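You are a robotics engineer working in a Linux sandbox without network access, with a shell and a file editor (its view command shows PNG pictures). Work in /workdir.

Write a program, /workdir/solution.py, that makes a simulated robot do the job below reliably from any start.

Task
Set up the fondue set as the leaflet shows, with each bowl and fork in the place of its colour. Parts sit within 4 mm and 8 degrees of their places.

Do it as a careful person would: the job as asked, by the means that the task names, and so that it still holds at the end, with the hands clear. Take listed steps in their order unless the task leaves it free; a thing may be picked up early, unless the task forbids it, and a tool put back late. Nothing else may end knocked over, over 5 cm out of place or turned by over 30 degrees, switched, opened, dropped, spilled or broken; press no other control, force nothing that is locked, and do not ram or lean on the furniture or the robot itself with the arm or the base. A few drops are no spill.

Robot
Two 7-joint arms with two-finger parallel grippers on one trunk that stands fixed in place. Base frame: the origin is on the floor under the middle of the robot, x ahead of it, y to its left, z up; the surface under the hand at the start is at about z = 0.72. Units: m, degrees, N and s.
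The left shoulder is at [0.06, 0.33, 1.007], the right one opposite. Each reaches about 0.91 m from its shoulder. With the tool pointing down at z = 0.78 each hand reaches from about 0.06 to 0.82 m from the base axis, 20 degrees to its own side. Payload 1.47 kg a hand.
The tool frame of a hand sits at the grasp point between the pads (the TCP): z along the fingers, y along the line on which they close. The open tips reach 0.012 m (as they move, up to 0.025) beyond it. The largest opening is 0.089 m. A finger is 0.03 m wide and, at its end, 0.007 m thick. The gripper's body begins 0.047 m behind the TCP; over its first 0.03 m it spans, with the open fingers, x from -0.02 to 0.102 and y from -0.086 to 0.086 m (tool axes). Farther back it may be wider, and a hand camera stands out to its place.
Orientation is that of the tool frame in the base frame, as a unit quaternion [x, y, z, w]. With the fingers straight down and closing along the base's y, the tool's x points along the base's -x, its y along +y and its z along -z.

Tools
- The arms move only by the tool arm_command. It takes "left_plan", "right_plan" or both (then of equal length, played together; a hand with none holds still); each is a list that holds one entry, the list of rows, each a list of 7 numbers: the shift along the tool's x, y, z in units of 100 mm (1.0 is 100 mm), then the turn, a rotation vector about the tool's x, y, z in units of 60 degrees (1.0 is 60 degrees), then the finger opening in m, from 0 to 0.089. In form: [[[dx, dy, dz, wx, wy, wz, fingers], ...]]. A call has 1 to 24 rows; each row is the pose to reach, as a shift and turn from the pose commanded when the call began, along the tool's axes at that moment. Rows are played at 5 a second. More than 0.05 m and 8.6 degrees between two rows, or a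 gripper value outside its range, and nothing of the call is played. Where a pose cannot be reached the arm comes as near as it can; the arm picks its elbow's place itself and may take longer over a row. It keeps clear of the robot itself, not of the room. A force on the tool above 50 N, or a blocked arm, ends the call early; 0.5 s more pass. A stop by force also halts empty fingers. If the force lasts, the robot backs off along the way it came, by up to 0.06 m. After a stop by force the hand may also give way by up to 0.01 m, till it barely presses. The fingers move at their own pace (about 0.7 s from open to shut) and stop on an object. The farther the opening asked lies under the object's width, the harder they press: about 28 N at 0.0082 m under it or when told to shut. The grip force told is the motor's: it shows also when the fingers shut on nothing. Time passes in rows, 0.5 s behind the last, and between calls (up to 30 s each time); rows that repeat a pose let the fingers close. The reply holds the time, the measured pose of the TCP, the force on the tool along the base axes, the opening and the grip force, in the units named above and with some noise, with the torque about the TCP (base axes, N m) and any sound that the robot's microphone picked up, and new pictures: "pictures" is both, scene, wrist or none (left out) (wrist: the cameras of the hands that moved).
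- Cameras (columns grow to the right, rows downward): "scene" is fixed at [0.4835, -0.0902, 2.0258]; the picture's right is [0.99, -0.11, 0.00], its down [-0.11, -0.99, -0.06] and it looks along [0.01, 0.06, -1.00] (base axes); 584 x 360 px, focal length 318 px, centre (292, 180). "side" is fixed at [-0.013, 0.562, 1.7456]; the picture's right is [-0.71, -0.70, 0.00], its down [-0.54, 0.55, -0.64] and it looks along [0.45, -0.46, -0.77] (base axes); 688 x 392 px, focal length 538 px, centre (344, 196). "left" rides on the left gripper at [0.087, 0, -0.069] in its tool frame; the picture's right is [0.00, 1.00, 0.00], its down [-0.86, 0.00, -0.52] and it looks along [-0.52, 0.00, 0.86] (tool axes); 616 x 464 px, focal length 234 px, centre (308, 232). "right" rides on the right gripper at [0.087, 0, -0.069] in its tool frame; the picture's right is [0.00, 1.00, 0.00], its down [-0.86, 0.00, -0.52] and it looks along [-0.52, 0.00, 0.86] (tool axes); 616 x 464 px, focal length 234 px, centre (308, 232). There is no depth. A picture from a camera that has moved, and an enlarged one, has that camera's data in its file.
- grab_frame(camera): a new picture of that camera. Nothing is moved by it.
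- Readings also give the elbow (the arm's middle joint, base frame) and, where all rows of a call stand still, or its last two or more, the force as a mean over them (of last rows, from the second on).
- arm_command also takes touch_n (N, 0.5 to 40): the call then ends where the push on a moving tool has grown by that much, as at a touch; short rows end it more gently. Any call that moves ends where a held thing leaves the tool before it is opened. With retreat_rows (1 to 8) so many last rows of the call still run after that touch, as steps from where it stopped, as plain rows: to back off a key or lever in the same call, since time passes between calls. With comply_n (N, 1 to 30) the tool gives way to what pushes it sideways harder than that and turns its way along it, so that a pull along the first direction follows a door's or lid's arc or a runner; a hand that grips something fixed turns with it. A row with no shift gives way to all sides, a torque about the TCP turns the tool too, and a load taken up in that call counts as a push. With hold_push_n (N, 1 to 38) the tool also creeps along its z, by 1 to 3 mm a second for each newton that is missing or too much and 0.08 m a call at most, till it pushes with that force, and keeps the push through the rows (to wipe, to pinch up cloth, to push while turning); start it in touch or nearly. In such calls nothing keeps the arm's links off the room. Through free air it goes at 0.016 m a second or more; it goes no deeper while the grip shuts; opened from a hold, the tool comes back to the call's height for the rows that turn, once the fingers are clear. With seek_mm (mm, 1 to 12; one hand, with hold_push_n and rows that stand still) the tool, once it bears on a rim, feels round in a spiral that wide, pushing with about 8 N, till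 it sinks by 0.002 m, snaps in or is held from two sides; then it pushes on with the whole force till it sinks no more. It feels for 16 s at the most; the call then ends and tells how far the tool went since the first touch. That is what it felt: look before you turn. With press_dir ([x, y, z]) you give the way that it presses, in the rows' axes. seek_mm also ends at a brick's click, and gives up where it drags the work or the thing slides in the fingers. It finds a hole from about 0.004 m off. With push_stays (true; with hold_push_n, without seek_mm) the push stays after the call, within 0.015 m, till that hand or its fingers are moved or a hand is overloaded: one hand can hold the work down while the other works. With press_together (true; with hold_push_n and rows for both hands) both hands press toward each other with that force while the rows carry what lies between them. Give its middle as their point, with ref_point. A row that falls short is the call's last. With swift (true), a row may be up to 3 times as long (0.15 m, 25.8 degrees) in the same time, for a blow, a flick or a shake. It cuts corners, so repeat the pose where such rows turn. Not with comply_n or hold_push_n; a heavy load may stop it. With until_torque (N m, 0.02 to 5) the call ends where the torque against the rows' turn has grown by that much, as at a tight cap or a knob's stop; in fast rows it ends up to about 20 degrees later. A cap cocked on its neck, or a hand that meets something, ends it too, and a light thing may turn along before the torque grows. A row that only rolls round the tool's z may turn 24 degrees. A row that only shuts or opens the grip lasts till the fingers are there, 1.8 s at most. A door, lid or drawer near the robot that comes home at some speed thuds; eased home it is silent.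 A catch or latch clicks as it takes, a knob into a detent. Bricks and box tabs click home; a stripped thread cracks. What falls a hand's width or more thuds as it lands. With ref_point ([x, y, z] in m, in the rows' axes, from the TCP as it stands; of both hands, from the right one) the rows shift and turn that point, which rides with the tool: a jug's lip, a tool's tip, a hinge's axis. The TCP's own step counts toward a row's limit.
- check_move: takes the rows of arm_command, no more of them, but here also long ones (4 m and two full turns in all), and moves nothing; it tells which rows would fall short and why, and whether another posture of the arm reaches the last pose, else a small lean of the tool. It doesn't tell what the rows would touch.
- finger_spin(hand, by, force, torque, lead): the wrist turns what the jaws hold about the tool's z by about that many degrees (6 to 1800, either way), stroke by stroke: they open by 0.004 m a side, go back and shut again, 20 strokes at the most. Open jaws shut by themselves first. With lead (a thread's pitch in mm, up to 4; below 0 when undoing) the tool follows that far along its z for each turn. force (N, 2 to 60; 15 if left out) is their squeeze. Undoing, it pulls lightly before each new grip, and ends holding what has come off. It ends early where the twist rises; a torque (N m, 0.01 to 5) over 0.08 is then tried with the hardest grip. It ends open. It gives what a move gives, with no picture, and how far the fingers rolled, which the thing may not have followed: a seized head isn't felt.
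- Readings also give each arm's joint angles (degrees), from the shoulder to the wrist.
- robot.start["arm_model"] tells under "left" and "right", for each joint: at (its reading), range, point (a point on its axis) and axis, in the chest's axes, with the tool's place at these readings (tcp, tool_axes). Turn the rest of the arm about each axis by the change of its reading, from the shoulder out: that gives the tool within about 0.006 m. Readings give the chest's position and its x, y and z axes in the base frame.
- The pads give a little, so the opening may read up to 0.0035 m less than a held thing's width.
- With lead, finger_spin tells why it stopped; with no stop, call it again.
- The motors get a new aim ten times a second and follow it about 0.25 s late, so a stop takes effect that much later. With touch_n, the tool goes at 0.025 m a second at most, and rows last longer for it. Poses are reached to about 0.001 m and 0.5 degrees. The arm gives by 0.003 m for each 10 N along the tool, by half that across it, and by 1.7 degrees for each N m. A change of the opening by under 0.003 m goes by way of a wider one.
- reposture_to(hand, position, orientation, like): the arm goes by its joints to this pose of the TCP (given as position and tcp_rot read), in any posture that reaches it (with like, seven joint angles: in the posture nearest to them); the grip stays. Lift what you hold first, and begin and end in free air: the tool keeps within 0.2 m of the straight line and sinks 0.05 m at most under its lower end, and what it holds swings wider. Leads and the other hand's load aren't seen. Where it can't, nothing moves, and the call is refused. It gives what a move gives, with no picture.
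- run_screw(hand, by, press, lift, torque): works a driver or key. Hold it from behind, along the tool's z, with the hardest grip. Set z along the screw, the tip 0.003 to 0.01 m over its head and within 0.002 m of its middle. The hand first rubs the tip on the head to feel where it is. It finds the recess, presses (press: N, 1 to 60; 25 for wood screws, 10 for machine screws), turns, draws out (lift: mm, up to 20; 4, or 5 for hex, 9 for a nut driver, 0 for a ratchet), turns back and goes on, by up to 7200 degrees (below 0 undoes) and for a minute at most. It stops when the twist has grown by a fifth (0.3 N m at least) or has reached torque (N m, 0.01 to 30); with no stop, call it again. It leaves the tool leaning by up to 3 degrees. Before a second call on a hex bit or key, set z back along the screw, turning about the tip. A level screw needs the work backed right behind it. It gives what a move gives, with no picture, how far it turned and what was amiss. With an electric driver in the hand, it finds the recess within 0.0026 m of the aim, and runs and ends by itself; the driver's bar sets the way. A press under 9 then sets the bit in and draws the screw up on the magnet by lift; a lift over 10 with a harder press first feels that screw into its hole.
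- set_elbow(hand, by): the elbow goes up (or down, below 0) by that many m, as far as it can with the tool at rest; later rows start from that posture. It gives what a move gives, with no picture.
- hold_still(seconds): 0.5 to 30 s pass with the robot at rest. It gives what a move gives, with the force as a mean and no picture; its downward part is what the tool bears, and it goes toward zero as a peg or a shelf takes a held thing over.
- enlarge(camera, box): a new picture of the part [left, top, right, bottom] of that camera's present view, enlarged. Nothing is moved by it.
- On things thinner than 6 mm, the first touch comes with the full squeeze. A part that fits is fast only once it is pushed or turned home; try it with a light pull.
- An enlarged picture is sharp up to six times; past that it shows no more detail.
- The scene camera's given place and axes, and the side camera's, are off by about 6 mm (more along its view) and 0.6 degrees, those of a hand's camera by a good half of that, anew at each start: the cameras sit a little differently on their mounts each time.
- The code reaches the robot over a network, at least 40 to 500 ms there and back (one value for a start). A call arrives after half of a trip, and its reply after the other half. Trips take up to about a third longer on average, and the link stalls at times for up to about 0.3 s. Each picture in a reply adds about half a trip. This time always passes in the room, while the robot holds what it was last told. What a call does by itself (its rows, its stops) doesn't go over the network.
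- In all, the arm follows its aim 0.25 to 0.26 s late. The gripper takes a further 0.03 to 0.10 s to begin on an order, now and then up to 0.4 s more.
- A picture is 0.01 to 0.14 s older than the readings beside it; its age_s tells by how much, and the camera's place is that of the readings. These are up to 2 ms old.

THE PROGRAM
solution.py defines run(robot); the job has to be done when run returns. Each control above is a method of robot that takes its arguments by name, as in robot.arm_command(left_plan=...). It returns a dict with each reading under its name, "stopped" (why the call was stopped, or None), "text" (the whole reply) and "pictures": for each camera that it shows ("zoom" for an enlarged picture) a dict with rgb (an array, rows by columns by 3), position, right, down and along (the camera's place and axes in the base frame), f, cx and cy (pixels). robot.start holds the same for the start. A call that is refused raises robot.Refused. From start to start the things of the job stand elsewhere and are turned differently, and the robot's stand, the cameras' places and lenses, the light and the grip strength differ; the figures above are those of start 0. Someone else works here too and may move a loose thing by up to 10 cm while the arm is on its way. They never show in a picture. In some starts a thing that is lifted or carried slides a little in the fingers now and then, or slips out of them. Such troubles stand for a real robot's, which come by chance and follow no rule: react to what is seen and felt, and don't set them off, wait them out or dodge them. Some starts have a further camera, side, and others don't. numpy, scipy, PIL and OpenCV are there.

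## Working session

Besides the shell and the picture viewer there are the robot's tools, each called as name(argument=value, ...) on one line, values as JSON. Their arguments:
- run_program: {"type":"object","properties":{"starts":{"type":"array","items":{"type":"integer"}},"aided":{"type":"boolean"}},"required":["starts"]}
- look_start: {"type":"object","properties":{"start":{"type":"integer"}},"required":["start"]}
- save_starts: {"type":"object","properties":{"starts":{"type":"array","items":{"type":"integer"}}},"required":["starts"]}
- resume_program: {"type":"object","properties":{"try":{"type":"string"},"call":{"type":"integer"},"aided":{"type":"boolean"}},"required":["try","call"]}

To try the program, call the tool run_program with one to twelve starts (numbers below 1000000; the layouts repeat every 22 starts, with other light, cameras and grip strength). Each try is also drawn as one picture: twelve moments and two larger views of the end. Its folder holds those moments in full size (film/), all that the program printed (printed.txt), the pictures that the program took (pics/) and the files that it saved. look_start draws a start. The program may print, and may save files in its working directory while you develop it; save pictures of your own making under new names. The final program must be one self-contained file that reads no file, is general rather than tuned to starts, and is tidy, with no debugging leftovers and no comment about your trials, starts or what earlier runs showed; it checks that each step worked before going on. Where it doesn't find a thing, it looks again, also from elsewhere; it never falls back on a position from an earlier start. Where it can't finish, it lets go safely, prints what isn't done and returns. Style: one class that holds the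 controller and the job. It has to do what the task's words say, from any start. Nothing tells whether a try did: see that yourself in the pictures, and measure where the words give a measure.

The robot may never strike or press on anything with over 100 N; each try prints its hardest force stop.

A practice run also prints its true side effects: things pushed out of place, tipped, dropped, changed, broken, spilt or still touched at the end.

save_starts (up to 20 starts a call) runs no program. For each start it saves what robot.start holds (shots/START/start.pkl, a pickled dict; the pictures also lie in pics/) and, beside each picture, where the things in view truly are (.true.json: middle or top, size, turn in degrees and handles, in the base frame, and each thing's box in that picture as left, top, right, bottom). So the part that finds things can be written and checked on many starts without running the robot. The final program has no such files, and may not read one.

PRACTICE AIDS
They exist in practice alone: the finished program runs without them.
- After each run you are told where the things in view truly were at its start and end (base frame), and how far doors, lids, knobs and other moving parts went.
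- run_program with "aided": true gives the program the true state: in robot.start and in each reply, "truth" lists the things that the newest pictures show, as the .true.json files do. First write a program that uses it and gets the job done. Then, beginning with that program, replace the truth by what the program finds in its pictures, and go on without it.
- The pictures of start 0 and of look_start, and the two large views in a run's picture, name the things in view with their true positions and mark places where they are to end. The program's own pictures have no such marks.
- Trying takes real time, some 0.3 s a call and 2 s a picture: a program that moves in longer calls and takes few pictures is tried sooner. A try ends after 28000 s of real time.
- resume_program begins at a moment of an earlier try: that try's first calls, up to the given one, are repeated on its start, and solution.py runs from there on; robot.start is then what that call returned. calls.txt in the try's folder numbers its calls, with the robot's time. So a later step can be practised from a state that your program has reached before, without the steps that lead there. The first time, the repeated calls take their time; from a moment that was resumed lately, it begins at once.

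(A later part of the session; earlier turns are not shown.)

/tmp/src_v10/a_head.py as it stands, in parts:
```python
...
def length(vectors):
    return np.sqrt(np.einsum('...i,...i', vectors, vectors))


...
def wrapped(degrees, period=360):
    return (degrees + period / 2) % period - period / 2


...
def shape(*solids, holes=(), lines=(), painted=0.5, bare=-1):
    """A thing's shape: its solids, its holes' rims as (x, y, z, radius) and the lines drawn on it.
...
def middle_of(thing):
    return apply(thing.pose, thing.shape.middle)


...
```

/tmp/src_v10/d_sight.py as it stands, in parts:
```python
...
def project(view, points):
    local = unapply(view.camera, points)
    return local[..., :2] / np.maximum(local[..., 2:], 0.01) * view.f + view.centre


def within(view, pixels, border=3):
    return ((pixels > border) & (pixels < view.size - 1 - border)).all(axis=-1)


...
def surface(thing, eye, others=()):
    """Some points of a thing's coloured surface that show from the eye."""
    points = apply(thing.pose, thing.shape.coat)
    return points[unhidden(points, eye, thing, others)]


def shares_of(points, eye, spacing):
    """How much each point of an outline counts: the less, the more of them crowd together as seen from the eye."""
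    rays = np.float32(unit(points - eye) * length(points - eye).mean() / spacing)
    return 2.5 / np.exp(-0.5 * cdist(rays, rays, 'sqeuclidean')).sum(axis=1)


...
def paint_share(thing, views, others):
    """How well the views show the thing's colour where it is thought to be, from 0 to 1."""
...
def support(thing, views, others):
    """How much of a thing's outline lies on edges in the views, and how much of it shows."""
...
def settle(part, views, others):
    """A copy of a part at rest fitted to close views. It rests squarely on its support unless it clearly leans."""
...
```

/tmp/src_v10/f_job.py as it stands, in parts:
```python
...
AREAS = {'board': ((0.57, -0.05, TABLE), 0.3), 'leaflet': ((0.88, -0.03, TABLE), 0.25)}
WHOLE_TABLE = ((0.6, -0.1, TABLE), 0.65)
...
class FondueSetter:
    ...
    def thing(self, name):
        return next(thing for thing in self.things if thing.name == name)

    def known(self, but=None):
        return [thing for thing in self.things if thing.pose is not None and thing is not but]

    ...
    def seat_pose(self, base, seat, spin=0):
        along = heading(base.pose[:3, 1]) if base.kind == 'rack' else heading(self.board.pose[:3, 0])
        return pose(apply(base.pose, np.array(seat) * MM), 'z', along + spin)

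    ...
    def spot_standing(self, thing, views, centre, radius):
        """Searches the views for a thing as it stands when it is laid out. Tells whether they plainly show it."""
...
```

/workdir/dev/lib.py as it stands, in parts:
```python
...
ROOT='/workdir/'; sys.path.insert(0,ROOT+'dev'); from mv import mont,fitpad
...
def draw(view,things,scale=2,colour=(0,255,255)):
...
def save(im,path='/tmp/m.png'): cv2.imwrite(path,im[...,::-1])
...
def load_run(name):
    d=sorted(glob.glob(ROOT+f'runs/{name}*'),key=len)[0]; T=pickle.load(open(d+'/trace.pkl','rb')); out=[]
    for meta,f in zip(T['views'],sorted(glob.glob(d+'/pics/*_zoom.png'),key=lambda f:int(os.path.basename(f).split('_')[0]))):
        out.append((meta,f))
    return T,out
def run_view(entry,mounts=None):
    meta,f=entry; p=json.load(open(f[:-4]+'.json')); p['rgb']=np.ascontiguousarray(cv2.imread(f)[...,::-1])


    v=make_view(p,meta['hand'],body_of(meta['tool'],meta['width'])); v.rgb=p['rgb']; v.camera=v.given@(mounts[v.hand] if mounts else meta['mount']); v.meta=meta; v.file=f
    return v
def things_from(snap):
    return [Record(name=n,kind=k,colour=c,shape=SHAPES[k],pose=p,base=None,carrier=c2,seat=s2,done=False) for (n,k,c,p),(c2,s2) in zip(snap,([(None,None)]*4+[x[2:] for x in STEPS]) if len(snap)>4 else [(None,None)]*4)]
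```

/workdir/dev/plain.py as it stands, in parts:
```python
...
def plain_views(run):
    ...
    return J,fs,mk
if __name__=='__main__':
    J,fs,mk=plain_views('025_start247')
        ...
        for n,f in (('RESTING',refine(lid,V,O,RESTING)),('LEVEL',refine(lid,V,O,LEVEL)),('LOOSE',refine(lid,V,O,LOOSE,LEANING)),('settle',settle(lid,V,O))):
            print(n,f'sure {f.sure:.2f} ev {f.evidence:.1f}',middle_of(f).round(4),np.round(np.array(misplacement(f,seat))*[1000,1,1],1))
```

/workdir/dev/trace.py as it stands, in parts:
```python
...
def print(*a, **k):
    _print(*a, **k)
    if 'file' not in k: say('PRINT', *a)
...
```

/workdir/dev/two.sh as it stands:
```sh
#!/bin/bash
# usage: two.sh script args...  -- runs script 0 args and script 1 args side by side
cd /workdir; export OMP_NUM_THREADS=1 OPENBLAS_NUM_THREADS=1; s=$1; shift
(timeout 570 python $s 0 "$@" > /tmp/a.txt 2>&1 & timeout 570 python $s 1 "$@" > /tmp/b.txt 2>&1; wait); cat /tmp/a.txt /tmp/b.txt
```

View /tmp/m.png

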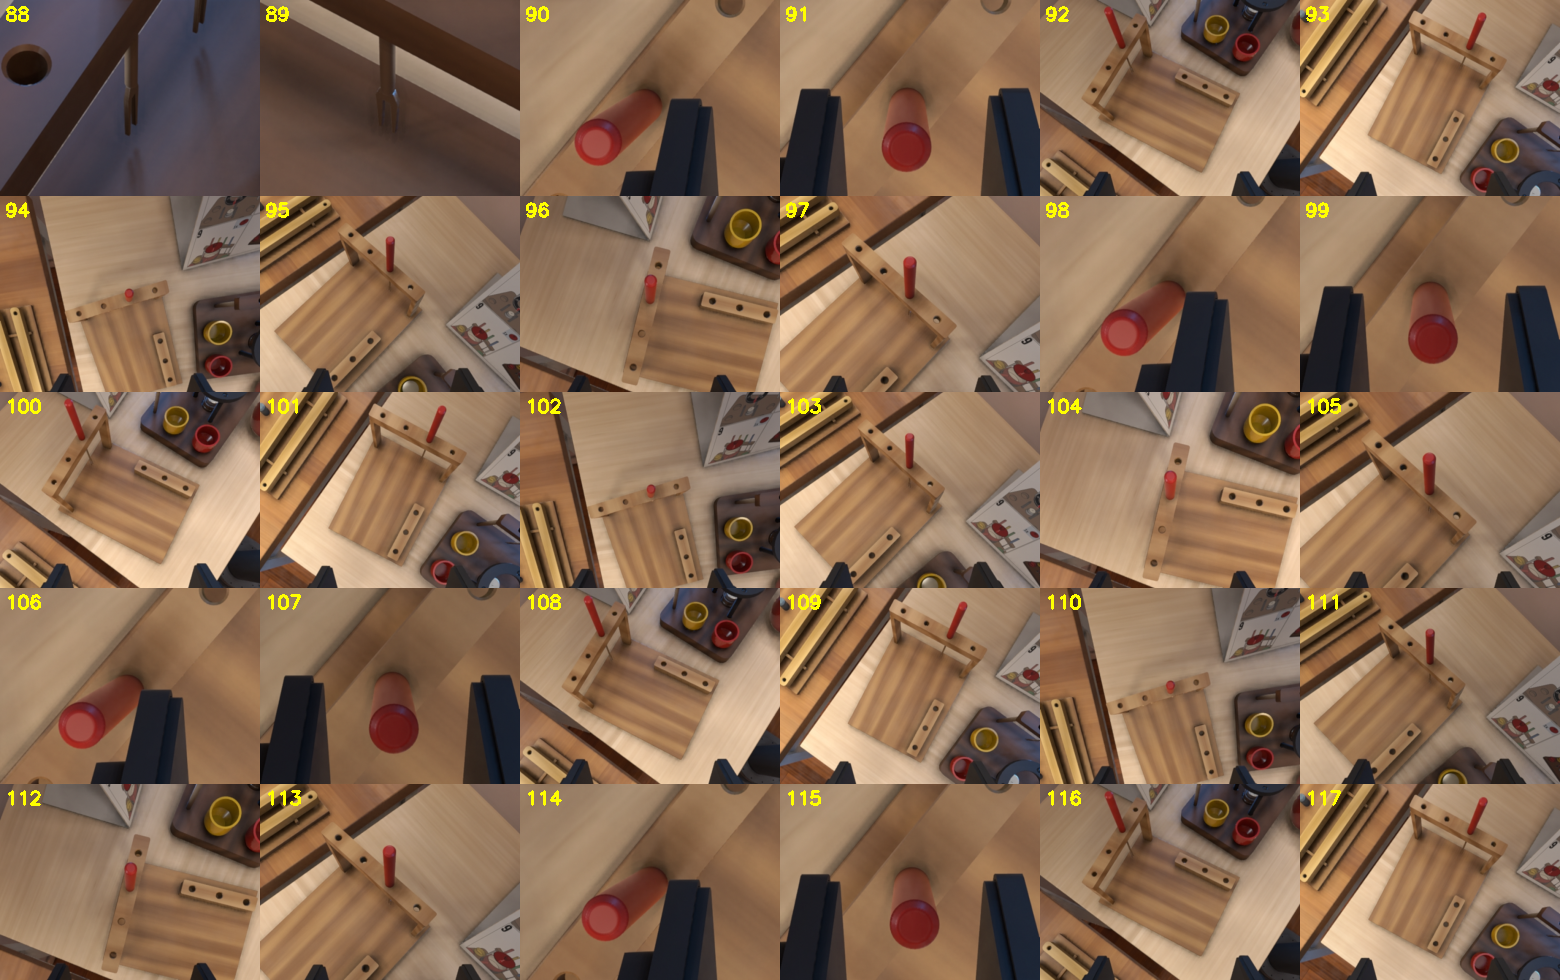

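```bash
cd /workdir; export OMP_NUM_THREADS=1 OPENBLAS_NUM_THREADS=1; cat > /tmp/t267.py <<'EOF'
src=open('/workdir/dev/plain.py').read(); exec(src[:src.index("if __name__")])
J,fs,mk=plain_views('028_start267')
views=[mk(f,h) for f,h in zip(fs,['right']*4+['left']*3)]
for t in map(J.thing,('leaflet','rack')): assert J.spot_standing(t,views,*AREAS.get(t.kind,WHOLE_TABLE))
rack=J.thing('rack'); fork=J.thing('red fork'); fork.base=rack
fork.pose=J.seat_pose(rack,(120,-25,26)); print(middle_of(fork)); ims=[]
for a in (90,98,106):
    V=[mk(f,'left',0.027) for f in fs[a:a+2]]; O=J.known(fork); f=settle(fork,V,O)
    print(a,f'sure {f.sure:.2f}',middle_of(f).round(4),'paint',[round(paint_share(f,[v],O),2) for v in V],'support',[support(f,[v],O).round(1) for v in V])
    for v in V:
        P=project(v,surface(f,v.camera[:3,3],[v.body,*O])); P=np.round(P[within(v,P)]).astype(int); H=cv2.cvtColor(np.float32(v.rgb),cv2.COLOR_RGB2HSV)[P[:,1],P[:,0]]
        print('   hue',np.percentile(wrapped(H[:,0]),[5,25,50,75,95]).round(),'sat',np.percentile(H[:,1],[5,50,95]).round(2), 'bg hue',np.percentile(cv2.cvtColor(np.float32(v.rgb),cv2.COLOR_RGB2HSV)[:150,:,0],[1,5,50]).round(),'f',round(v.f))
        if a==90: ims+=[draw(v,[f],1),np.uint8(v.paints['red'][...,None]*v.rgb)]
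save(np.vstack([np.hstack(ims[:2]),np.hstack(ims[2:])]))
EOF
python /tmp/t267.py; grep -h "accept .* fork" runs/02[1-3]_start*/log.txt | awk '{print $4,$7}' | sort -k1,1 -k2,2n | awk '{a[$1]=a[$1]" "$2; n[$1]++} END{for(k in a) print k,n[k],substr(a[k],1,110)}'
```

```text
[0.76847822 0.22909758 0.82400032]
90 sure 0.38 [0.7687 0.2299 0.8247] paint [np.float64(0.61), np.float64(0.52)] support [array([20.5, 25.6]), array([17.7, 22.8])]
   hue [ 2.  9. 13. 16. 21.] sat [0.47 0.65 0.72] bg hue [24. 25. 29.] f 1641
   hue [ 1.  9. 15. 17. 22.] sat [0.48 0.58 0.75] bg hue [24. 25. 28.] f 1570
98 sure 0.37 [0.7685 0.2303 0.8235] paint [np.float64(0.56), np.float64(0.56)] support [array([15.9, 20.2]), array([17.8, 22. ])]
   hue [ 1.  9. 12. 15. 18.] sat [0.47 0.64 0.73] bg hue [24. 25. 29.] f 1641
   hue [ 1.  7. 14. 16. 21.] sat [0.5  0.59 0.76] bg hue [24. 25. 28.] f 1548
106 sure 0.38 [0.7685 0.23   0.8249] paint [np.float64(0.71), np.float64(0.51)] support [array([16.3, 21.1]), array([17. , 22.2])]
   hue [ 2.  8. 11. 15. 17.] sat [0.48 0.64 0.73] bg hue [24. 25. 29.] f 1641
   hue [ 1. 10. 15. 17. 23.] sat [0.49 0.58 0.77] bg hue [24. 25. 28.] f 1548
red 191  0.34 0.42 0.43 0.48 0.48 0.49 0.50 0.50 0.51 0.51 0.52 0.52 0.52 0.53 0.53 0.53 0.53 0.54 0.54 0.54 0.55 0.55
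yellow 210  0.05 0.07 0.08 0.29 0.35 0.37 0.37 0.39 0.39 0.39 0.40 0.40 0.41 0.42 0.43 0.43 0.43 0.44 0.44 0.46 0.47 0.49
green 198  0.44 0.47 0.49 0.49 0.49 0.50 0.50 0.51 0.51 0.52 0.52 0.53 0.53 0.54 0.55 0.55 0.55 0.55 0.56 0.56 0.57 0.58
blue 212  0.42 0.44 0.46 0.48 0.48 0.48 0.52 0.53 0.53 0.54 0.54 0.54 0.54 0.55 0.55 0.56 0.56 0.56 0.57 0.57 0.57 0.58
```

View /tmp/m.png

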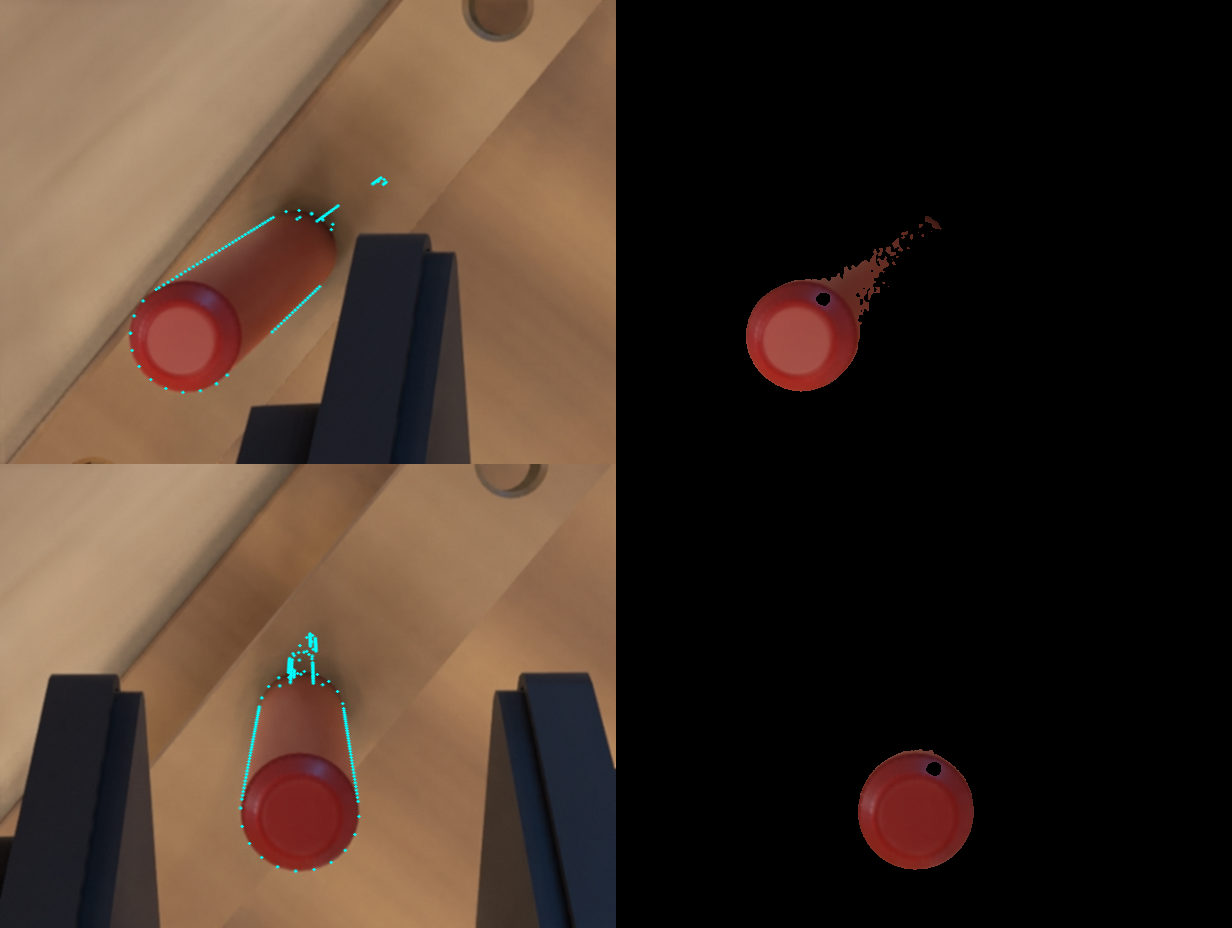

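```bash
cd /workdir; python - <<'EOF'
import cv2,glob,os,numpy as np
d='runs/028_start262'; fs=sorted(glob.glob(d+'/pics/*_zoom.png'),key=lambda f:int(os.path.basename(f).split('_')[0])); print(len(fs))
out=[]
for k in (93,94,95,96,97,98):
    im=cv2.resize(cv2.imread(fs[k]),(520,392),interpolation=cv2.INTER_AREA); cv2.putText(im,str(k),(5,20),0,0.6,(0,255,255),2); out.append(im)
cv2.imwrite('/tmp/m.png',np.vstack([np.hstack(out[i:i+3]) for i in range(0,len(out),3)]))
EOF
cat > dev/paintbench.py <<'EOF'
# usage: paintbench.py half -- colour shares and edge support of the recorded close measurements
exec(open('/workdir/dev/lib.py').read())
out=[]
for d in sorted(glob.glob(ROOT+'runs/02[0-3]_start*')+glob.glob(ROOT+'runs/018_start*'))[int(sys.argv[1])::2]:
    T,E=load_run(d.split('/')[-1])
    for i,e in enumerate(E):
        m=e[0]
        if i<16 or not m['fits']: continue
        for f in m['fits']:
            if f[0] in ('board','rack','tray','leaflet') or f[3]>0.62 and 'fork' not in f[0]: continue
            th=things_from(m['before']); p=th[f[4]]; p.pose=f[2]; O=[t for t in th if t is not p and t.pose is not None]
            V=[run_view(x) for x in ([e] if m['held']==p.name else [E[i-1],e])]; H=[];W=[]
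            for v in V:
                eye=v.camera[:3,3]; P=surface(p,eye,[v.body,*O]); P=P[within(v,project(v,P))]
                if not len(P): continue
                c,r=np.round(project(v,P)).astype(int).T; H+=list(v.paints[p.colour][r,c]); W+=list(shares_of(P,eye,0.003))
            if not H: continue
            s=support(p,V,O); out.append((d[-12:],m['call'],p.name,m['held']==p.name,f[3],np.mean(H),np.average(H,weights=W),s[0]/(s[1]+8),p.shape.painted,length(f[2][:3,3]-f[1][:3,3])))
pickle.dump(out,open(f'/tmp/pb{sys.argv[1]}.pkl','wb')); print(len(out))
EOF
time dev/two.sh dev/paintbench.py
```

```text
138
566
671
real	0m51.039s
user	1m21.658s
sys	0m2.030s
```

View /tmp/m.png

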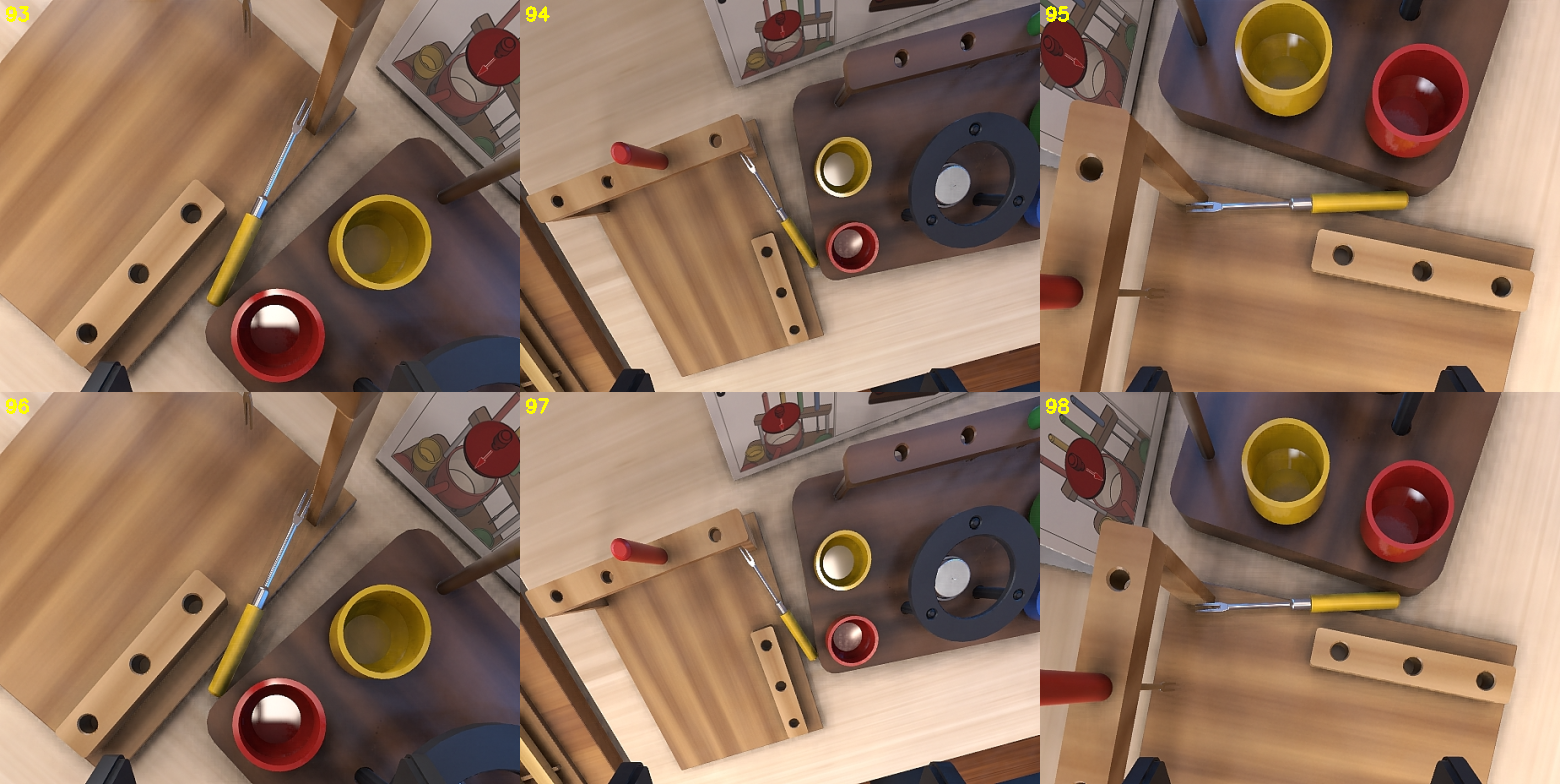

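```bash
cd /workdir && ls && md5sum solution.py /tmp/solution_v10.py && wc -l src/*.py && cat dev/paintbench.py
```

```text
__pycache__
dev
pics
runs
shots
solution.py
src
start0
8898e70c14867a4be8dabd884a03e666  solution.py
8898e70c14867a4be8dabd884a03e666  /tmp/solution_v10.py
  253 src/a_head.py
   93 src/b_shapes.py
   65 src/c_arm.py
  423 src/d_sight.py
  235 src/e_plan.py
  686 src/f_job.py
 1755 total
# usage: paintbench.py half -- colour shares and edge support of the recorded close measurements
exec(open('/workdir/dev/lib.py').read())
out=[]
for d in sorted(glob.glob(ROOT+'runs/02[0-3]_start*')+glob.glob(ROOT+'runs/018_start*'))[int(sys.argv[1])::2]:
    T,E=load_run(d.split('/')[-1])
    for i,e in enumerate(E):
        m=e[0]
        if i<16 or not m['fits']: continue
        for f in m['fits']:
            if f[0] in ('board','rack','tray','leaflet') or f[3]>0.62 and 'fork' not in f[0]: continue
            th=things_from(m['before']); p=th[f[4]]; p.pose=f[2]; O=[t for t in th if t is not p and t.pose is not None]
            V=[run_view(x) for x in ([e] if m['held']==p.name else [E[i-1],e])]; H=[];W=[]
            for v in V:
                eye=v.camera[:3,3]; P=surface(p,eye,[v.body,*O]); P=P[within(v,project(v,P))]
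                if not len(P): continue
                c,r=np.round(project(v,P)).astype(int).T; H+=list(v.paints[p.colour][r,c]); W+=list(shares_of(P,eye,0.003))
            if not H: continue
            s=support(p,V,O); out.append((d[-12:],m['call'],p.name,m['held']==p.name,f[3],np.mean(H),np.average(H,weights=W),s[0]/(s[1]+8),p.shape.painted,length(f[2][:3,3]-f[1][:3,3])))
pickle.dump(out,open(f'/tmp/pb{sys.argv[1]}.pkl','wb')); print(len(out))
```

```bash
cd /workdir && cat src/d_sight.py
```

```text
# ---------------------------------------------------------------- seeing

# Hue range (degrees) and least saturation of each colour.
COLOURS = {'red': (-25, 10, 0.38), 'yellow': (30, 65, 0.45), 'green': (75, 175, 0.2), 'blue': (200, 250, 0.33)}
# How far a fit may shift (m) and turn (radians) a thing from where it was expected, about the base axes.
FLAT = np.array([0.03, 0.03, 1e-5, 1e-5, 1e-5, 0.2])
PROPPED = np.array([0.03, 0.03, 0.008, 0.02, 0.02, 0.2])
SHIFTED = np.array([0.001, 0.001, 1e-5, 1e-5, 1e-5, 1e-5])
RESTING = np.array([0.03, 0.03, 0.0002, 0.002, 0.002, 0.3])
LEVEL = np.array([0.03, 0.03, 0.004, 0.003, 0.003, 0.3])
LOOSE = np.array([0.03, 0.03, 0.004, 0.12, 0.12, 0.3])
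SEATED = np.array([0.002, 0.002, 0.004, 0.004, 0.004, 0.01])
SPUN = np.array([1e-5, 1e-5, 1e-5, 1e-5, 1e-5, 0.3])
FALLEN = np.array([0.03, 0.03, 0.03, 0.25, 0.25, 0.25])
# The same for a camera on its mount.
MOUNT_PLAY = np.array([0.004, 0.004, 0.008, 0.007, 0.007, 0.007])


def make_view(picture, hand, body):
    """A picture prepared for fitting. The body is the hand that took it, as a thing that hides others."""
    rgb = np.float32(picture['rgb'])
    smooth = cv2.GaussianBlur(rgb, (0, 0), 1.0)
    hue, saturation, value = cv2.split(cv2.cvtColor(smooth, cv2.COLOR_RGB2HSV))
    paints = {name: ((hue - low) % 360 < high - low) & (saturation > least)
              for name, (low, high, least) in COLOURS.items()}
    paints['grey'] = (saturation < 0.22) | (np.abs(hue - 230) < 45) & (saturation < 0.5)
    paints['black'] = value < 0.45 * np.percentile(value[::4, ::4], 90)
    camera = camera_pose(picture)
    return Record(hand=hand, body=body, given=camera, camera=camera, f=picture['f'], size=np.array(rgb.shape[1::-1]),
                  centre=np.array([picture['cx'], picture['cy']]) - 0.5, paints=paints,
                  slopes=[cv2.Sobel(smooth, -1, across, 1 - across, scale=1 / 8) for across in (1, 0)],
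                  light=cv2.blur(rgb.mean(axis=2), (7, 7)) + 25)


def camera_pose(picture):
    result = shifted(np.eye(4), picture['position'])
    result[:3, :3] = Rotation.from_matrix(np.c_[picture['right'], picture['down'], picture['along']]).as_matrix()
    return result


def project(view, points):
    local = unapply(view.camera, points)
    return local[..., :2] / np.maximum(local[..., 2:], 0.01) * view.f + view.centre


def within(view, pixels, border=3):
    return ((pixels > border) & (pixels < view.size - 1 - border)).all(axis=-1)


def sample(image, pixels, method=cv2.INTER_LINEAR):
    return cv2.remap(image, np.float32(pixels), None, method, borderMode=cv2.BORDER_REPLICATE)


def unhidden(points, eye, thing, others):
    """Which points of a thing are hidden from the eye neither by itself nor by the others."""
    shown = np.ones(len(points), bool)
    middle = middle_of(thing)
    for other in [thing, *(other for other in others if other is not thing)]:
        for solid in other.shape.solids:
            place = other.pose @ solid.place
            along = np.clip((place[:3, 3] - middle) @ unit(eye - middle), 0, length(eye - middle))
            if length(middle + along * unit(eye - middle) - place[:3, 3]) < solid.reach + thing.shape.reach:
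                shown[shown] = ~hides(solid, unapply(place, points[shown]), unapply(place, eye),
                                      -1.2 * MM if other is thing else 1.5 * MM)
    return shown


def outline(thing, eye, spacing, others=()):
    """The points of a thing's edges that show from the eye, with their tangents."""
    pieces = [(thing.pose, circle(hole[3], hole[:3], spacing / 2)) for hole in thing.shape.holes]
    pieces += [(thing.pose, line(*ends, spacing)) for ends in thing.shape.lines]
    for solid in thing.shape.drawn:
        place = thing.pose @ solid.place
        pieces += [(place, piece) for piece in edges_of(solid, unapply(place, eye), spacing)]
    points = np.vstack([apply(place, piece[0]) for place, piece in pieces])
    tangents = np.vstack([piece[1] @ place[:3, :3].T for place, piece in pieces])
    shown = unhidden(points, eye, thing, others)
    return points[shown], tangents[shown]


def surface(thing, eye, others=()):
    """Some points of a thing's coloured surface that show from the eye."""
    points = apply(thing.pose, thing.shape.coat)
    return points[unhidden(points, eye, thing, others)]


def shares_of(points, eye, spacing):
    """How much each point of an outline counts: the less, the more of them crowd together as seen from the eye."""
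    rays = np.float32(unit(points - eye) * length(points - eye).mean() / spacing)
    return 2.5 / np.exp(-0.5 * cdist(rays, rays, 'sqeuclidean')).sum(axis=1)


def normals_of(view, points, tangents):
    return unit(project(view, points + 0.1 * MM * tangents) - project(view, points))[:, ::-1] * [1, -1]


def edge_matches(view, thing, others, reach):
    """For each point of a thing's outline: the picture's edges across it, and how it moves with the thing."""
    eye = view.camera[:3, 3]
    grain = length(middle_of(thing) - eye) / view.f
    spacing = max(2 * grain, thing.shape.reach / 35)
    points, tangents = outline(thing, eye, spacing, [view.body, *others])
    shown = within(view, project(view, points))
    if shown.sum() < 12:
        return None
    points, tangents = points[shown], tangents[shown]
    pixels, normals = project(view, points), normals_of(view, points, tangents)
    steps = np.arange(-int(reach / grain) - 3, int(reach / grain) + 4)
    probes = pixels[:, None] + steps[:, None] * normals[:, None]
    across, down = (sample(slope, probes) for slope in view.slopes)
    cosine, sine = normals.T[:, :, None, None]
    right_way, wrong_way = length(across * cosine + down * sine), length(across * sine - down * cosine)
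    before, here, after = right_way[:, :-2], right_way[:, 1:-1], right_way[:, 2:]
    contrast = (np.maximum(right_way - 1.5 * wrong_way, 0) / sample(view.light, probes))[:, 1:-1] ** 2
    local = unapply(view.camera, points)
    sideways = np.c_[normals, -np.einsum('ij,ij->i', normals, local[:, :2]) / local[:, 2]]
    size = local[:, 2:] / view.f
    return Record(points=points, normals=sideways @ view.camera[:3, :3].T, grain=size, spacing=spacing,
                  offsets=(steps[1:-1] + (before - after) / np.minimum(2 * (before - 2 * here + after), -1e-6)) * size,
                  strengths=((here >= before) & (here > after)) * contrast / (contrast + 0.035 ** 2))


def levers(match, frame):
    """How far a shift and turn about the frame's axes moves each point across its edge."""
    normals = match.normals @ frame[:3, :3]
    return np.c_[normals, np.cross(unapply(frame, match.points), normals)]


def fit(thing, views, others, play, reach=0.008, frame=None, first_change=np.zeros(6), mounts=None):
    """Moves a thing onto its edges in the views, within its play about the frame's axes.

    Given the corrections of the hands' camera mounts, it improves them too."""
    frame = pose(middle_of(thing)) if frame is None else frame
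    start = between(frame, thing.pose)
    stiffness = 1 / np.r_[play, np.tile(MOUNT_PLAY if mounts else 1e-6 * MOUNT_PLAY, 2)] ** 2
    total = np.r_[first_change, np.zeros(12)]
    thing.pose = frame @ nudge(first_change) @ start
    first_mounts = dict(mounts or {})
    for width in (reach, reach / 2.5, 1.2 * MM):
        matches = {index: match for index, view in enumerate(views)
                   if (match := edge_matches(view, thing, others, width))}
        for index, match in matches.items():
            match.levers = np.zeros((len(match.points), 18))
            match.levers[:, :6] = levers(match, shifted(frame, frame[:3, :3] @ total[:3]))
            first = 6 + 6 * HANDS.index(views[index].hand)
            match.levers[:, first:first + 6] = -levers(match, views[index].camera)
        change = np.zeros(18)
        for spread in np.geomspace(width / 2, width / 6, 6):
            normal, pull = np.diag(stiffness), -stiffness * total
            for index, match in matches.items():
                misses = match.offsets - (match.levers @ change)[:, None]
                likely = match.strengths * np.exp(-0.5 * (misses / np.maximum(spread, 0.7 * match.grain)) ** 2)
                weights = likely / (likely.sum(axis=1, keepdims=True) + 0.1) / (0.4 * MM + 1.5 * match.grain) ** 2
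                normal += match.levers.T @ (match.levers * weights.sum(axis=1, keepdims=True))
                pull += match.levers.T @ (weights * match.offsets).sum(axis=1)
            change = np.linalg.solve(normal, pull)
        total += change
        thing.pose = frame @ nudge(total[:6]) @ start
        for view in views if mounts else ():
            first = 6 + 6 * HANDS.index(view.hand)
            mounts[view.hand] = first_mounts[view.hand] @ nudge(total[first:first + 6])
            view.camera = view.given @ mounts[view.hand]


def paint_share(thing, views, others):
    """How well the views show the thing's colour where it is thought to be, from 0 to 1."""
    if not thing.colour:
        return 1.0
    hits = []
    for view in views:
        pixels = project(view, surface(thing, view.camera[:3, 3], [view.body, *others]))
        columns, rows = np.round(pixels[within(view, pixels)]).astype(int).T
        hits += list(view.paints[thing.colour][rows, columns])
    return min(1.0, np.mean(hits) / thing.shape.painted) if hits else 0.0


def edge_maps(view, tolerance, faint=0.05):
    """For eight directions, how strong an edge of that direction lies within the tolerance of each pixel."""
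    across, down = view.slopes
    kernel = cv2.getStructuringElement(cv2.MORPH_ELLIPSE, (2 * tolerance + 1,) * 2)
    slopes = [length(across * np.cos(turn) + down * np.sin(turn)) for turn in np.float32(np.arange(8) * np.pi / 8)]
    contrasts = [(np.maximum(slopes[index] - 2 * slopes[index - 4], 0) / view.light) ** 2 for index in range(8)]
    return np.array([cv2.dilate(contrast / (contrast + faint ** 2), kernel) for contrast in contrasts])


def cover_of(view, things):
    """The pixels of a view that the things take up."""
    covered = np.zeros(view.light.shape, np.uint8)
    for thing, solid in ((thing, solid) for thing in things for solid in thing.shape.solids):
        pixels = np.clip(project(view, apply(thing.pose, skin_of(solid, 0.05))), -5000, 5000)
        cv2.fillConvexPoly(covered, cv2.convexHull(pixels.astype(np.int32)), 1)
    return cv2.dilate(covered, np.ones((7, 7), np.uint8)) > 0


def unexplained(view, things):
    """A copy of a view without the edges of the things."""
    eye, kept = view.camera[:3, 3], np.ones(view.light.shape, np.float32)
    for thing in things:
        if within(view, project(view, skin_at(thing))).any():
            grain = length(middle_of(thing) - eye) / view.f
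            for pixel in np.clip(project(view, outline(thing, eye, 2 * grain, things)[0]), -99, 9999):
                cv2.circle(kept, np.round(pixel).astype(int).tolist(), int(2.5 + MM / grain), 0.15, -1)
    return Record(**{**vars(view), 'slopes': [slope * kept[..., None] for slope in view.slopes]})


def likely_poses(thing, view, others, stances, centre, radius):
    """The poses that explain a view best, of stances shifted to all points within the radius of the centre."""
    eye, step = view.camera[:3, 3], max(2.5 * MM, thing.shape.thickness / (40 if len(thing.shape.lines) else 20))
    scale, spacing = view.f / length(centre - eye), max(step, thing.shape.reach / 12)
    taken = cover_of(view, [other for other in others if thing.kind not in KINDS or other.kind == 'leaflet'])
    maps = edge_maps(view, int(np.ceil(0.5 * step * scale))) * np.where(taken, np.float32(0.3), np.float32(1))
    paint = np.float32(view.paints[thing.colour] if thing.colour else np.ones_like(view.light))
    promising = cv2.blur(paint, (int(max(0.03, 1.3 * thing.shape.thickness) * scale),) * 2) > 0.15 * thing.shape.painted
    count = min(15, int(radius / step) + 1)
    ticks, side = np.arange(-count, count + 1) * step, (2 * count + 1) * step
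    shifts = grid(ticks, ticks, 0)
    tiles = np.arange(-round(radius / side), round(radius / side) + 1) * side
    coloured = np.array([apply(stance, thing.shape.coat).mean(axis=0) for stance in stances])
    found = []
    for tile in grid(tiles + centre[0], tiles + centre[1], 0):
        inside = shifts[length((tile + shifts - centre)[:, :2]) <= radius + step]
        for stance, worthwhile in zip(stances, lookup(view, promising[None], 0, tile + coloured, inside).T):
            trial, spots = placed(thing, shifted(stance, tile)), inside[worthwhile]
            if not len(spots) or end_on(trial, view):
                continue
            points, tangents = outline(trial, eye, spacing)
            directions = np.round(heading(normals_of(view, points, tangents)) / 22.5).astype(int) % 8
            shares = shares_of(points, eye, spacing)
            scores = lookup(view, maps, directions, points, spots) @ shares / (shares.sum() + 2)
            if thing.colour:
                painted = lookup(view, paint[None], 0, surface(trial, eye), spots).mean(axis=1)
                scores *= np.minimum(1, painted / thing.shape.painted)
            for _ in range(2):
                best = np.argmax(scores)
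                found.append((scores[best], shifted(trial.pose, spots[best])))
                scores[length(spots - spots[best]) < 4 * step] = 0
    return found


def lookup(view, maps, layers, points, shifts):
    """What the maps hold under the points, for each shift of them."""
    local = np.float32(unapply(view.camera, points)) + np.float32(shifts @ view.camera[:3, :3])[:, None]
    scale = np.float32(view.f) / np.maximum(local[..., 2], np.float32(0.01))
    columns, rows = (np.int32(local[..., axis] * scale + np.float32(view.centre[axis] + 0.5)) for axis in (0, 1))
    inside = (columns >= 0) & (columns < view.size[0]) & (rows >= 0) & (rows < view.size[1])
    return maps[layers, rows * inside, columns * inside] * inside


def support(thing, views, others):
    """How much of a thing's outline lies on edges in the views, and how much of it shows."""
    sums = np.zeros(2)
    for view in views:
        if match := edge_matches(view, thing, others, 1.2 * MM):
            on_edge = (match.strengths * (np.abs(match.offsets) < 0.4 * MM + match.grain)).max(axis=1)
            shares = shares_of(match.points, view.camera[:3, 3], match.spacing)
            sums += shares @ on_edge, shares.sum()
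    return sums


def wick_evidence(thing, views, others):
    """How strongly the views speak for a tea light's wick being where it is thought to be, or against it."""
    evidence = 0.0
    for view in views if thing.kind == 'tea light' else ():
        points = apply(thing.pose, WICK)
        pixels = project(view, points)
        if within(view, pixels).all() and unhidden(points, view.camera[:3, 3], thing, [view.body, *others]).all():
            slopes = np.hypot(*(length(sample(slope, pixels[None])) for slope in view.slopes))
            evidence += 40 * np.clip((slopes / sample(view.light, pixels[None])).max() / 0.04 - 1, -1, 1)
    return evidence


def end_on(thing, view):
    return thing.shape.slender and angle(view.camera[:3, 3] - middle_of(thing), thing.pose[:3, 2]) < 14


def showing(thing, views):
    """The views that show enough of a thing, and a slender one from its side."""
    return [view for view in views if not end_on(thing, view)
            and within(view, project(view, skin_at(thing))).mean() > 0.5 - thing.shape.reach]


def changes(rises=(0,), about_x=(0,), about_y=(0,)):
    """All ways to combine rises with turns (degrees) about x or about y, as shifts and rotation vectors."""
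    turns = {(turn, 0) for turn in about_x} | {(0, turn) for turn in about_y}
    return [np.r_[0, 0, rise, np.radians(turn), 0] for rise in rises for turn in sorted(turns)]


LEANING = changes(about_x=(0, -10, 10), about_y=(-10, 10))
# A held part is fast, has slid, or has also turned between the pads: the play, starts and reach of each fit.
SLIPS = [(np.array([0.0012, 0.0007, 0.0015, 0.01, 0.008, 0.02]), changes(), 0.004),
         (np.array([0.0012, 0.0007, 0.006, 0.01, 0.008, 0.02]), changes((0.005, -0.004, -0.009, -0.016)), 0.006),
         (np.array([0.003, 0.0007, 0.006, 0.02, 0.1, 0.03]),
          changes((0, -0.009), about_y=(0, -10, 10, -22, 22, -38, 38)), 0.008)]


def surest(findings):
    return max(findings, key=lambda found: found.sure)


def fittest(findings):
    return max(findings, key=lambda found: found.evidence)


def plainest(*findings):
    """The first of the findings, unless a later and less likely one explains the views clearly better."""
    return findings[np.argmax([(found.evidence - 2 * rank) / (1 + 0.1 * rank) for rank, found in enumerate(findings)])]


def refine(thing, views, others, play, starts=changes(), reach=0.008, frame=None):
    """A copy of a thing fitted to the views from each of the starts, as it fits best.

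    It is sure by the share of its outline that lies on edges, and its evidence is the amount of that outline."""
    frame = pose(middle_of(thing)) if frame is None else frame
    findings = [placed(thing, thing.pose) for _ in starts]
    for found, start in zip(findings, starts):
        fit(found, views, others, play, reach, frame, start)
        change = between(frame, found.pose) @ between(thing.pose, frame)
        surprise = ((np.r_[change[:3, 3], np.radians(turn_of(change))] / play) ** 2).sum()
        belief = paint_share(found, views, others) * np.exp(-0.01 * min(surprise, 15))
        on_edge, shown = support(found, views, others)
        found.sure, found.evidence = belief * on_edge / (shown + 8), belief * on_edge - 0.3 * shown
    return fittest(findings)


def settle(part, views, others):
    """A copy of a part at rest fitted to close views. It rests squarely on its support unless it clearly leans."""
    if part.base and part.shape.slender:
        return plainest(*(refine(part, views, others, SEATED, changes([rise]), 0.005) for rise in (0, 0.011)))
    tilt, pivot = angle(part.pose[:3, 2], UP), pose(middle_of(part))
    turn = unit(np.cross(part.pose[:3, 2], UP)) * np.radians(wrapped(tilt, 90))
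    square = placed(part, pivot @ nudge(np.r_[0, 0, 0, turn]) @ between(pivot, part.pose))
    gap = 0 if part.base else np.clip(free_room(skin_at(square), others, 0.01), -0.01, 0.01)
    found = plainest(refine(placed(part, shifted(square.pose, -gap * UP)), views, others, RESTING),
                     refine(square, views, others, LEVEL), refine(part, views, others, LOOSE, LEANING))
    return best_spun(best_flipped(found, views, others) if tilt > 30 or part.shape.slender else found, views, others)


def best_spun(found, views, others):
    """A found part, turned about its axis till its handle or holes fit best."""
    if found.shape.slender or not KINDS[found.kind].period:
        return found
    detail = Record(**{**vars(found), 'shape': off_axis(found.shape)})
    trials = [placed(detail, found.pose @ pose(angles=spin)) for spin in range(0, KINDS[found.kind].period, 8)]
    findings = [refine(trial, views, others, SPUN, reach=0.006, frame=found.pose) for trial in trials]
    return placed(found, plainest(findings[0], fittest(findings)).pose)


def tines_outline(place, eye):
    """The points of a fork's tines that show as edges from the eye, with their tangents."""
    eye = unapply(place, eye)
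    front = np.array([0, np.sign(eye[1]) * 0.7 * MM, 0])
    pieces = [line(start + face * front, end + face * front, 0.3 * MM) for start, end in zip(TINES[:-1], TINES[1:])
              for face in (1, -1) if face == 1 or np.cross([0, 1, 0], start - end) @ (eye - start) > 0]
    points, tangents = map(np.vstack, zip(*pieces))
    return apply(place, points), tangents @ place[:3, :3].T


def tines_scores(fork, view, spins):
    """How well a fork's tines lie on the edges in a close view, for each of the spins about its axis."""
    eye, maps = view.camera[:3, 3], edge_maps(view, 0, 0.02)
    ticks = np.arange(-3 * MM, 3 * MM, length(fork.pose[:3, 3] - eye) / view.f)
    shifts = grid(ticks, ticks, 0) @ view.camera[:3, :3].T
    scores = []
    for spin in spins:
        points, tangents = tines_outline(fork.pose @ pose(angles=spin), eye)
        directions = np.round(heading(normals_of(view, points, tangents)) / 22.5).astype(int) % 8
        shares = shares_of(points, eye, 0.3 * MM)
        scores.append((lookup(view, maps, directions, points, shifts) @ shares).max() / (shares.sum() + 30))
    return np.array(scores)


def best_flipped(found, views, others):
    """A found part as it is or end for end, whichever fits better. The ring is the same either way."""
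    if found.kind == 'ring':
        return found
    ends = [2 * found.shape.middle[2] - pin for pin in ((0, 0.008) if found.kind == 'leg' else (0,))]
    flipped = [placed(found, found.pose @ pose(end * UP, 'y', 180)) for end in ends]
    findings = [refine(trial, views, others, LOOSE, reach=0.004) for trial in (found, *flipped)]
    return max(findings, key=lambda trial: trial.evidence + wick_evidence(trial, views, others))


def is_mistaken(found, views, others):
    """Whether a part that looks much like a found one fits better in its place."""
    if found.kind not in LOOKALIKES:
        return False
    rival = Record(**{**vars(found), 'kind': LOOKALIKES[found.kind], 'shape': SHAPES[LOOKALIKES[found.kind]]})
    rival.pose = found.pose @ pose(found.shape.middle - rival.shape.middle)
    return refine(rival, showing(found, views), others, LOOSE, LEANING).evidence > found.evidence


def locate(thing, views, others, stances, centre, radius):
    """Searches the views for a thing in any of the stances. Gives copies of it where it may be."""
    likely = sorted((entry for view in views for entry in likely_poses(thing, view, others, stances, centre, radius)),
                    key=lambda entry: -entry[0])
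    play = LOOSE if thing.kind in KINDS else PROPPED if thing.kind == 'leaflet' else FLAT
    starts = LEANING if thing.kind in KINDS else changes()
    findings, tried = [], []
    for score, place in likely[:150]:
        trial, marks = placed(thing, place), apply(place, thing.shape.skin[::40])
        if len(tried) == 6 or findings and score < 0.7 * surest(findings).sure:
            break
        if not crowded(trial, others) and all(length(marks - old).max() > 0.2 * thing.shape.thickness for old in tried):
            tried.append(marks)
            found = refine(trial, showing(trial, views), others, play, starts, max(0.008, thing.shape.thickness / 12))
            findings += [] if crowded(found, others) else [found]
    return findings


def crowded(thing, others):
    """Whether a thing would share its room with another, other than by sitting in its own seat."""
    middle = middle_of(thing)
    for other in others:
        slab = other.shape.solids[0]
        if other.name == thing.carrier and length(unapply(other.pose, thing.pose[:3, 3]) / MM - thing.seat) < 3:
            continue
        if (other.kind in KINDS) == (thing.kind in KINDS):
            if length(middle_of(other) - middle) < 0.6 * min(thing.shape.thickness, other.shape.thickness):
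                return True
        elif thing.kind in KINDS and distance_to(slab, unapply(other.pose @ slab.place, middle)) < -0.003:
            return True
    return False
```

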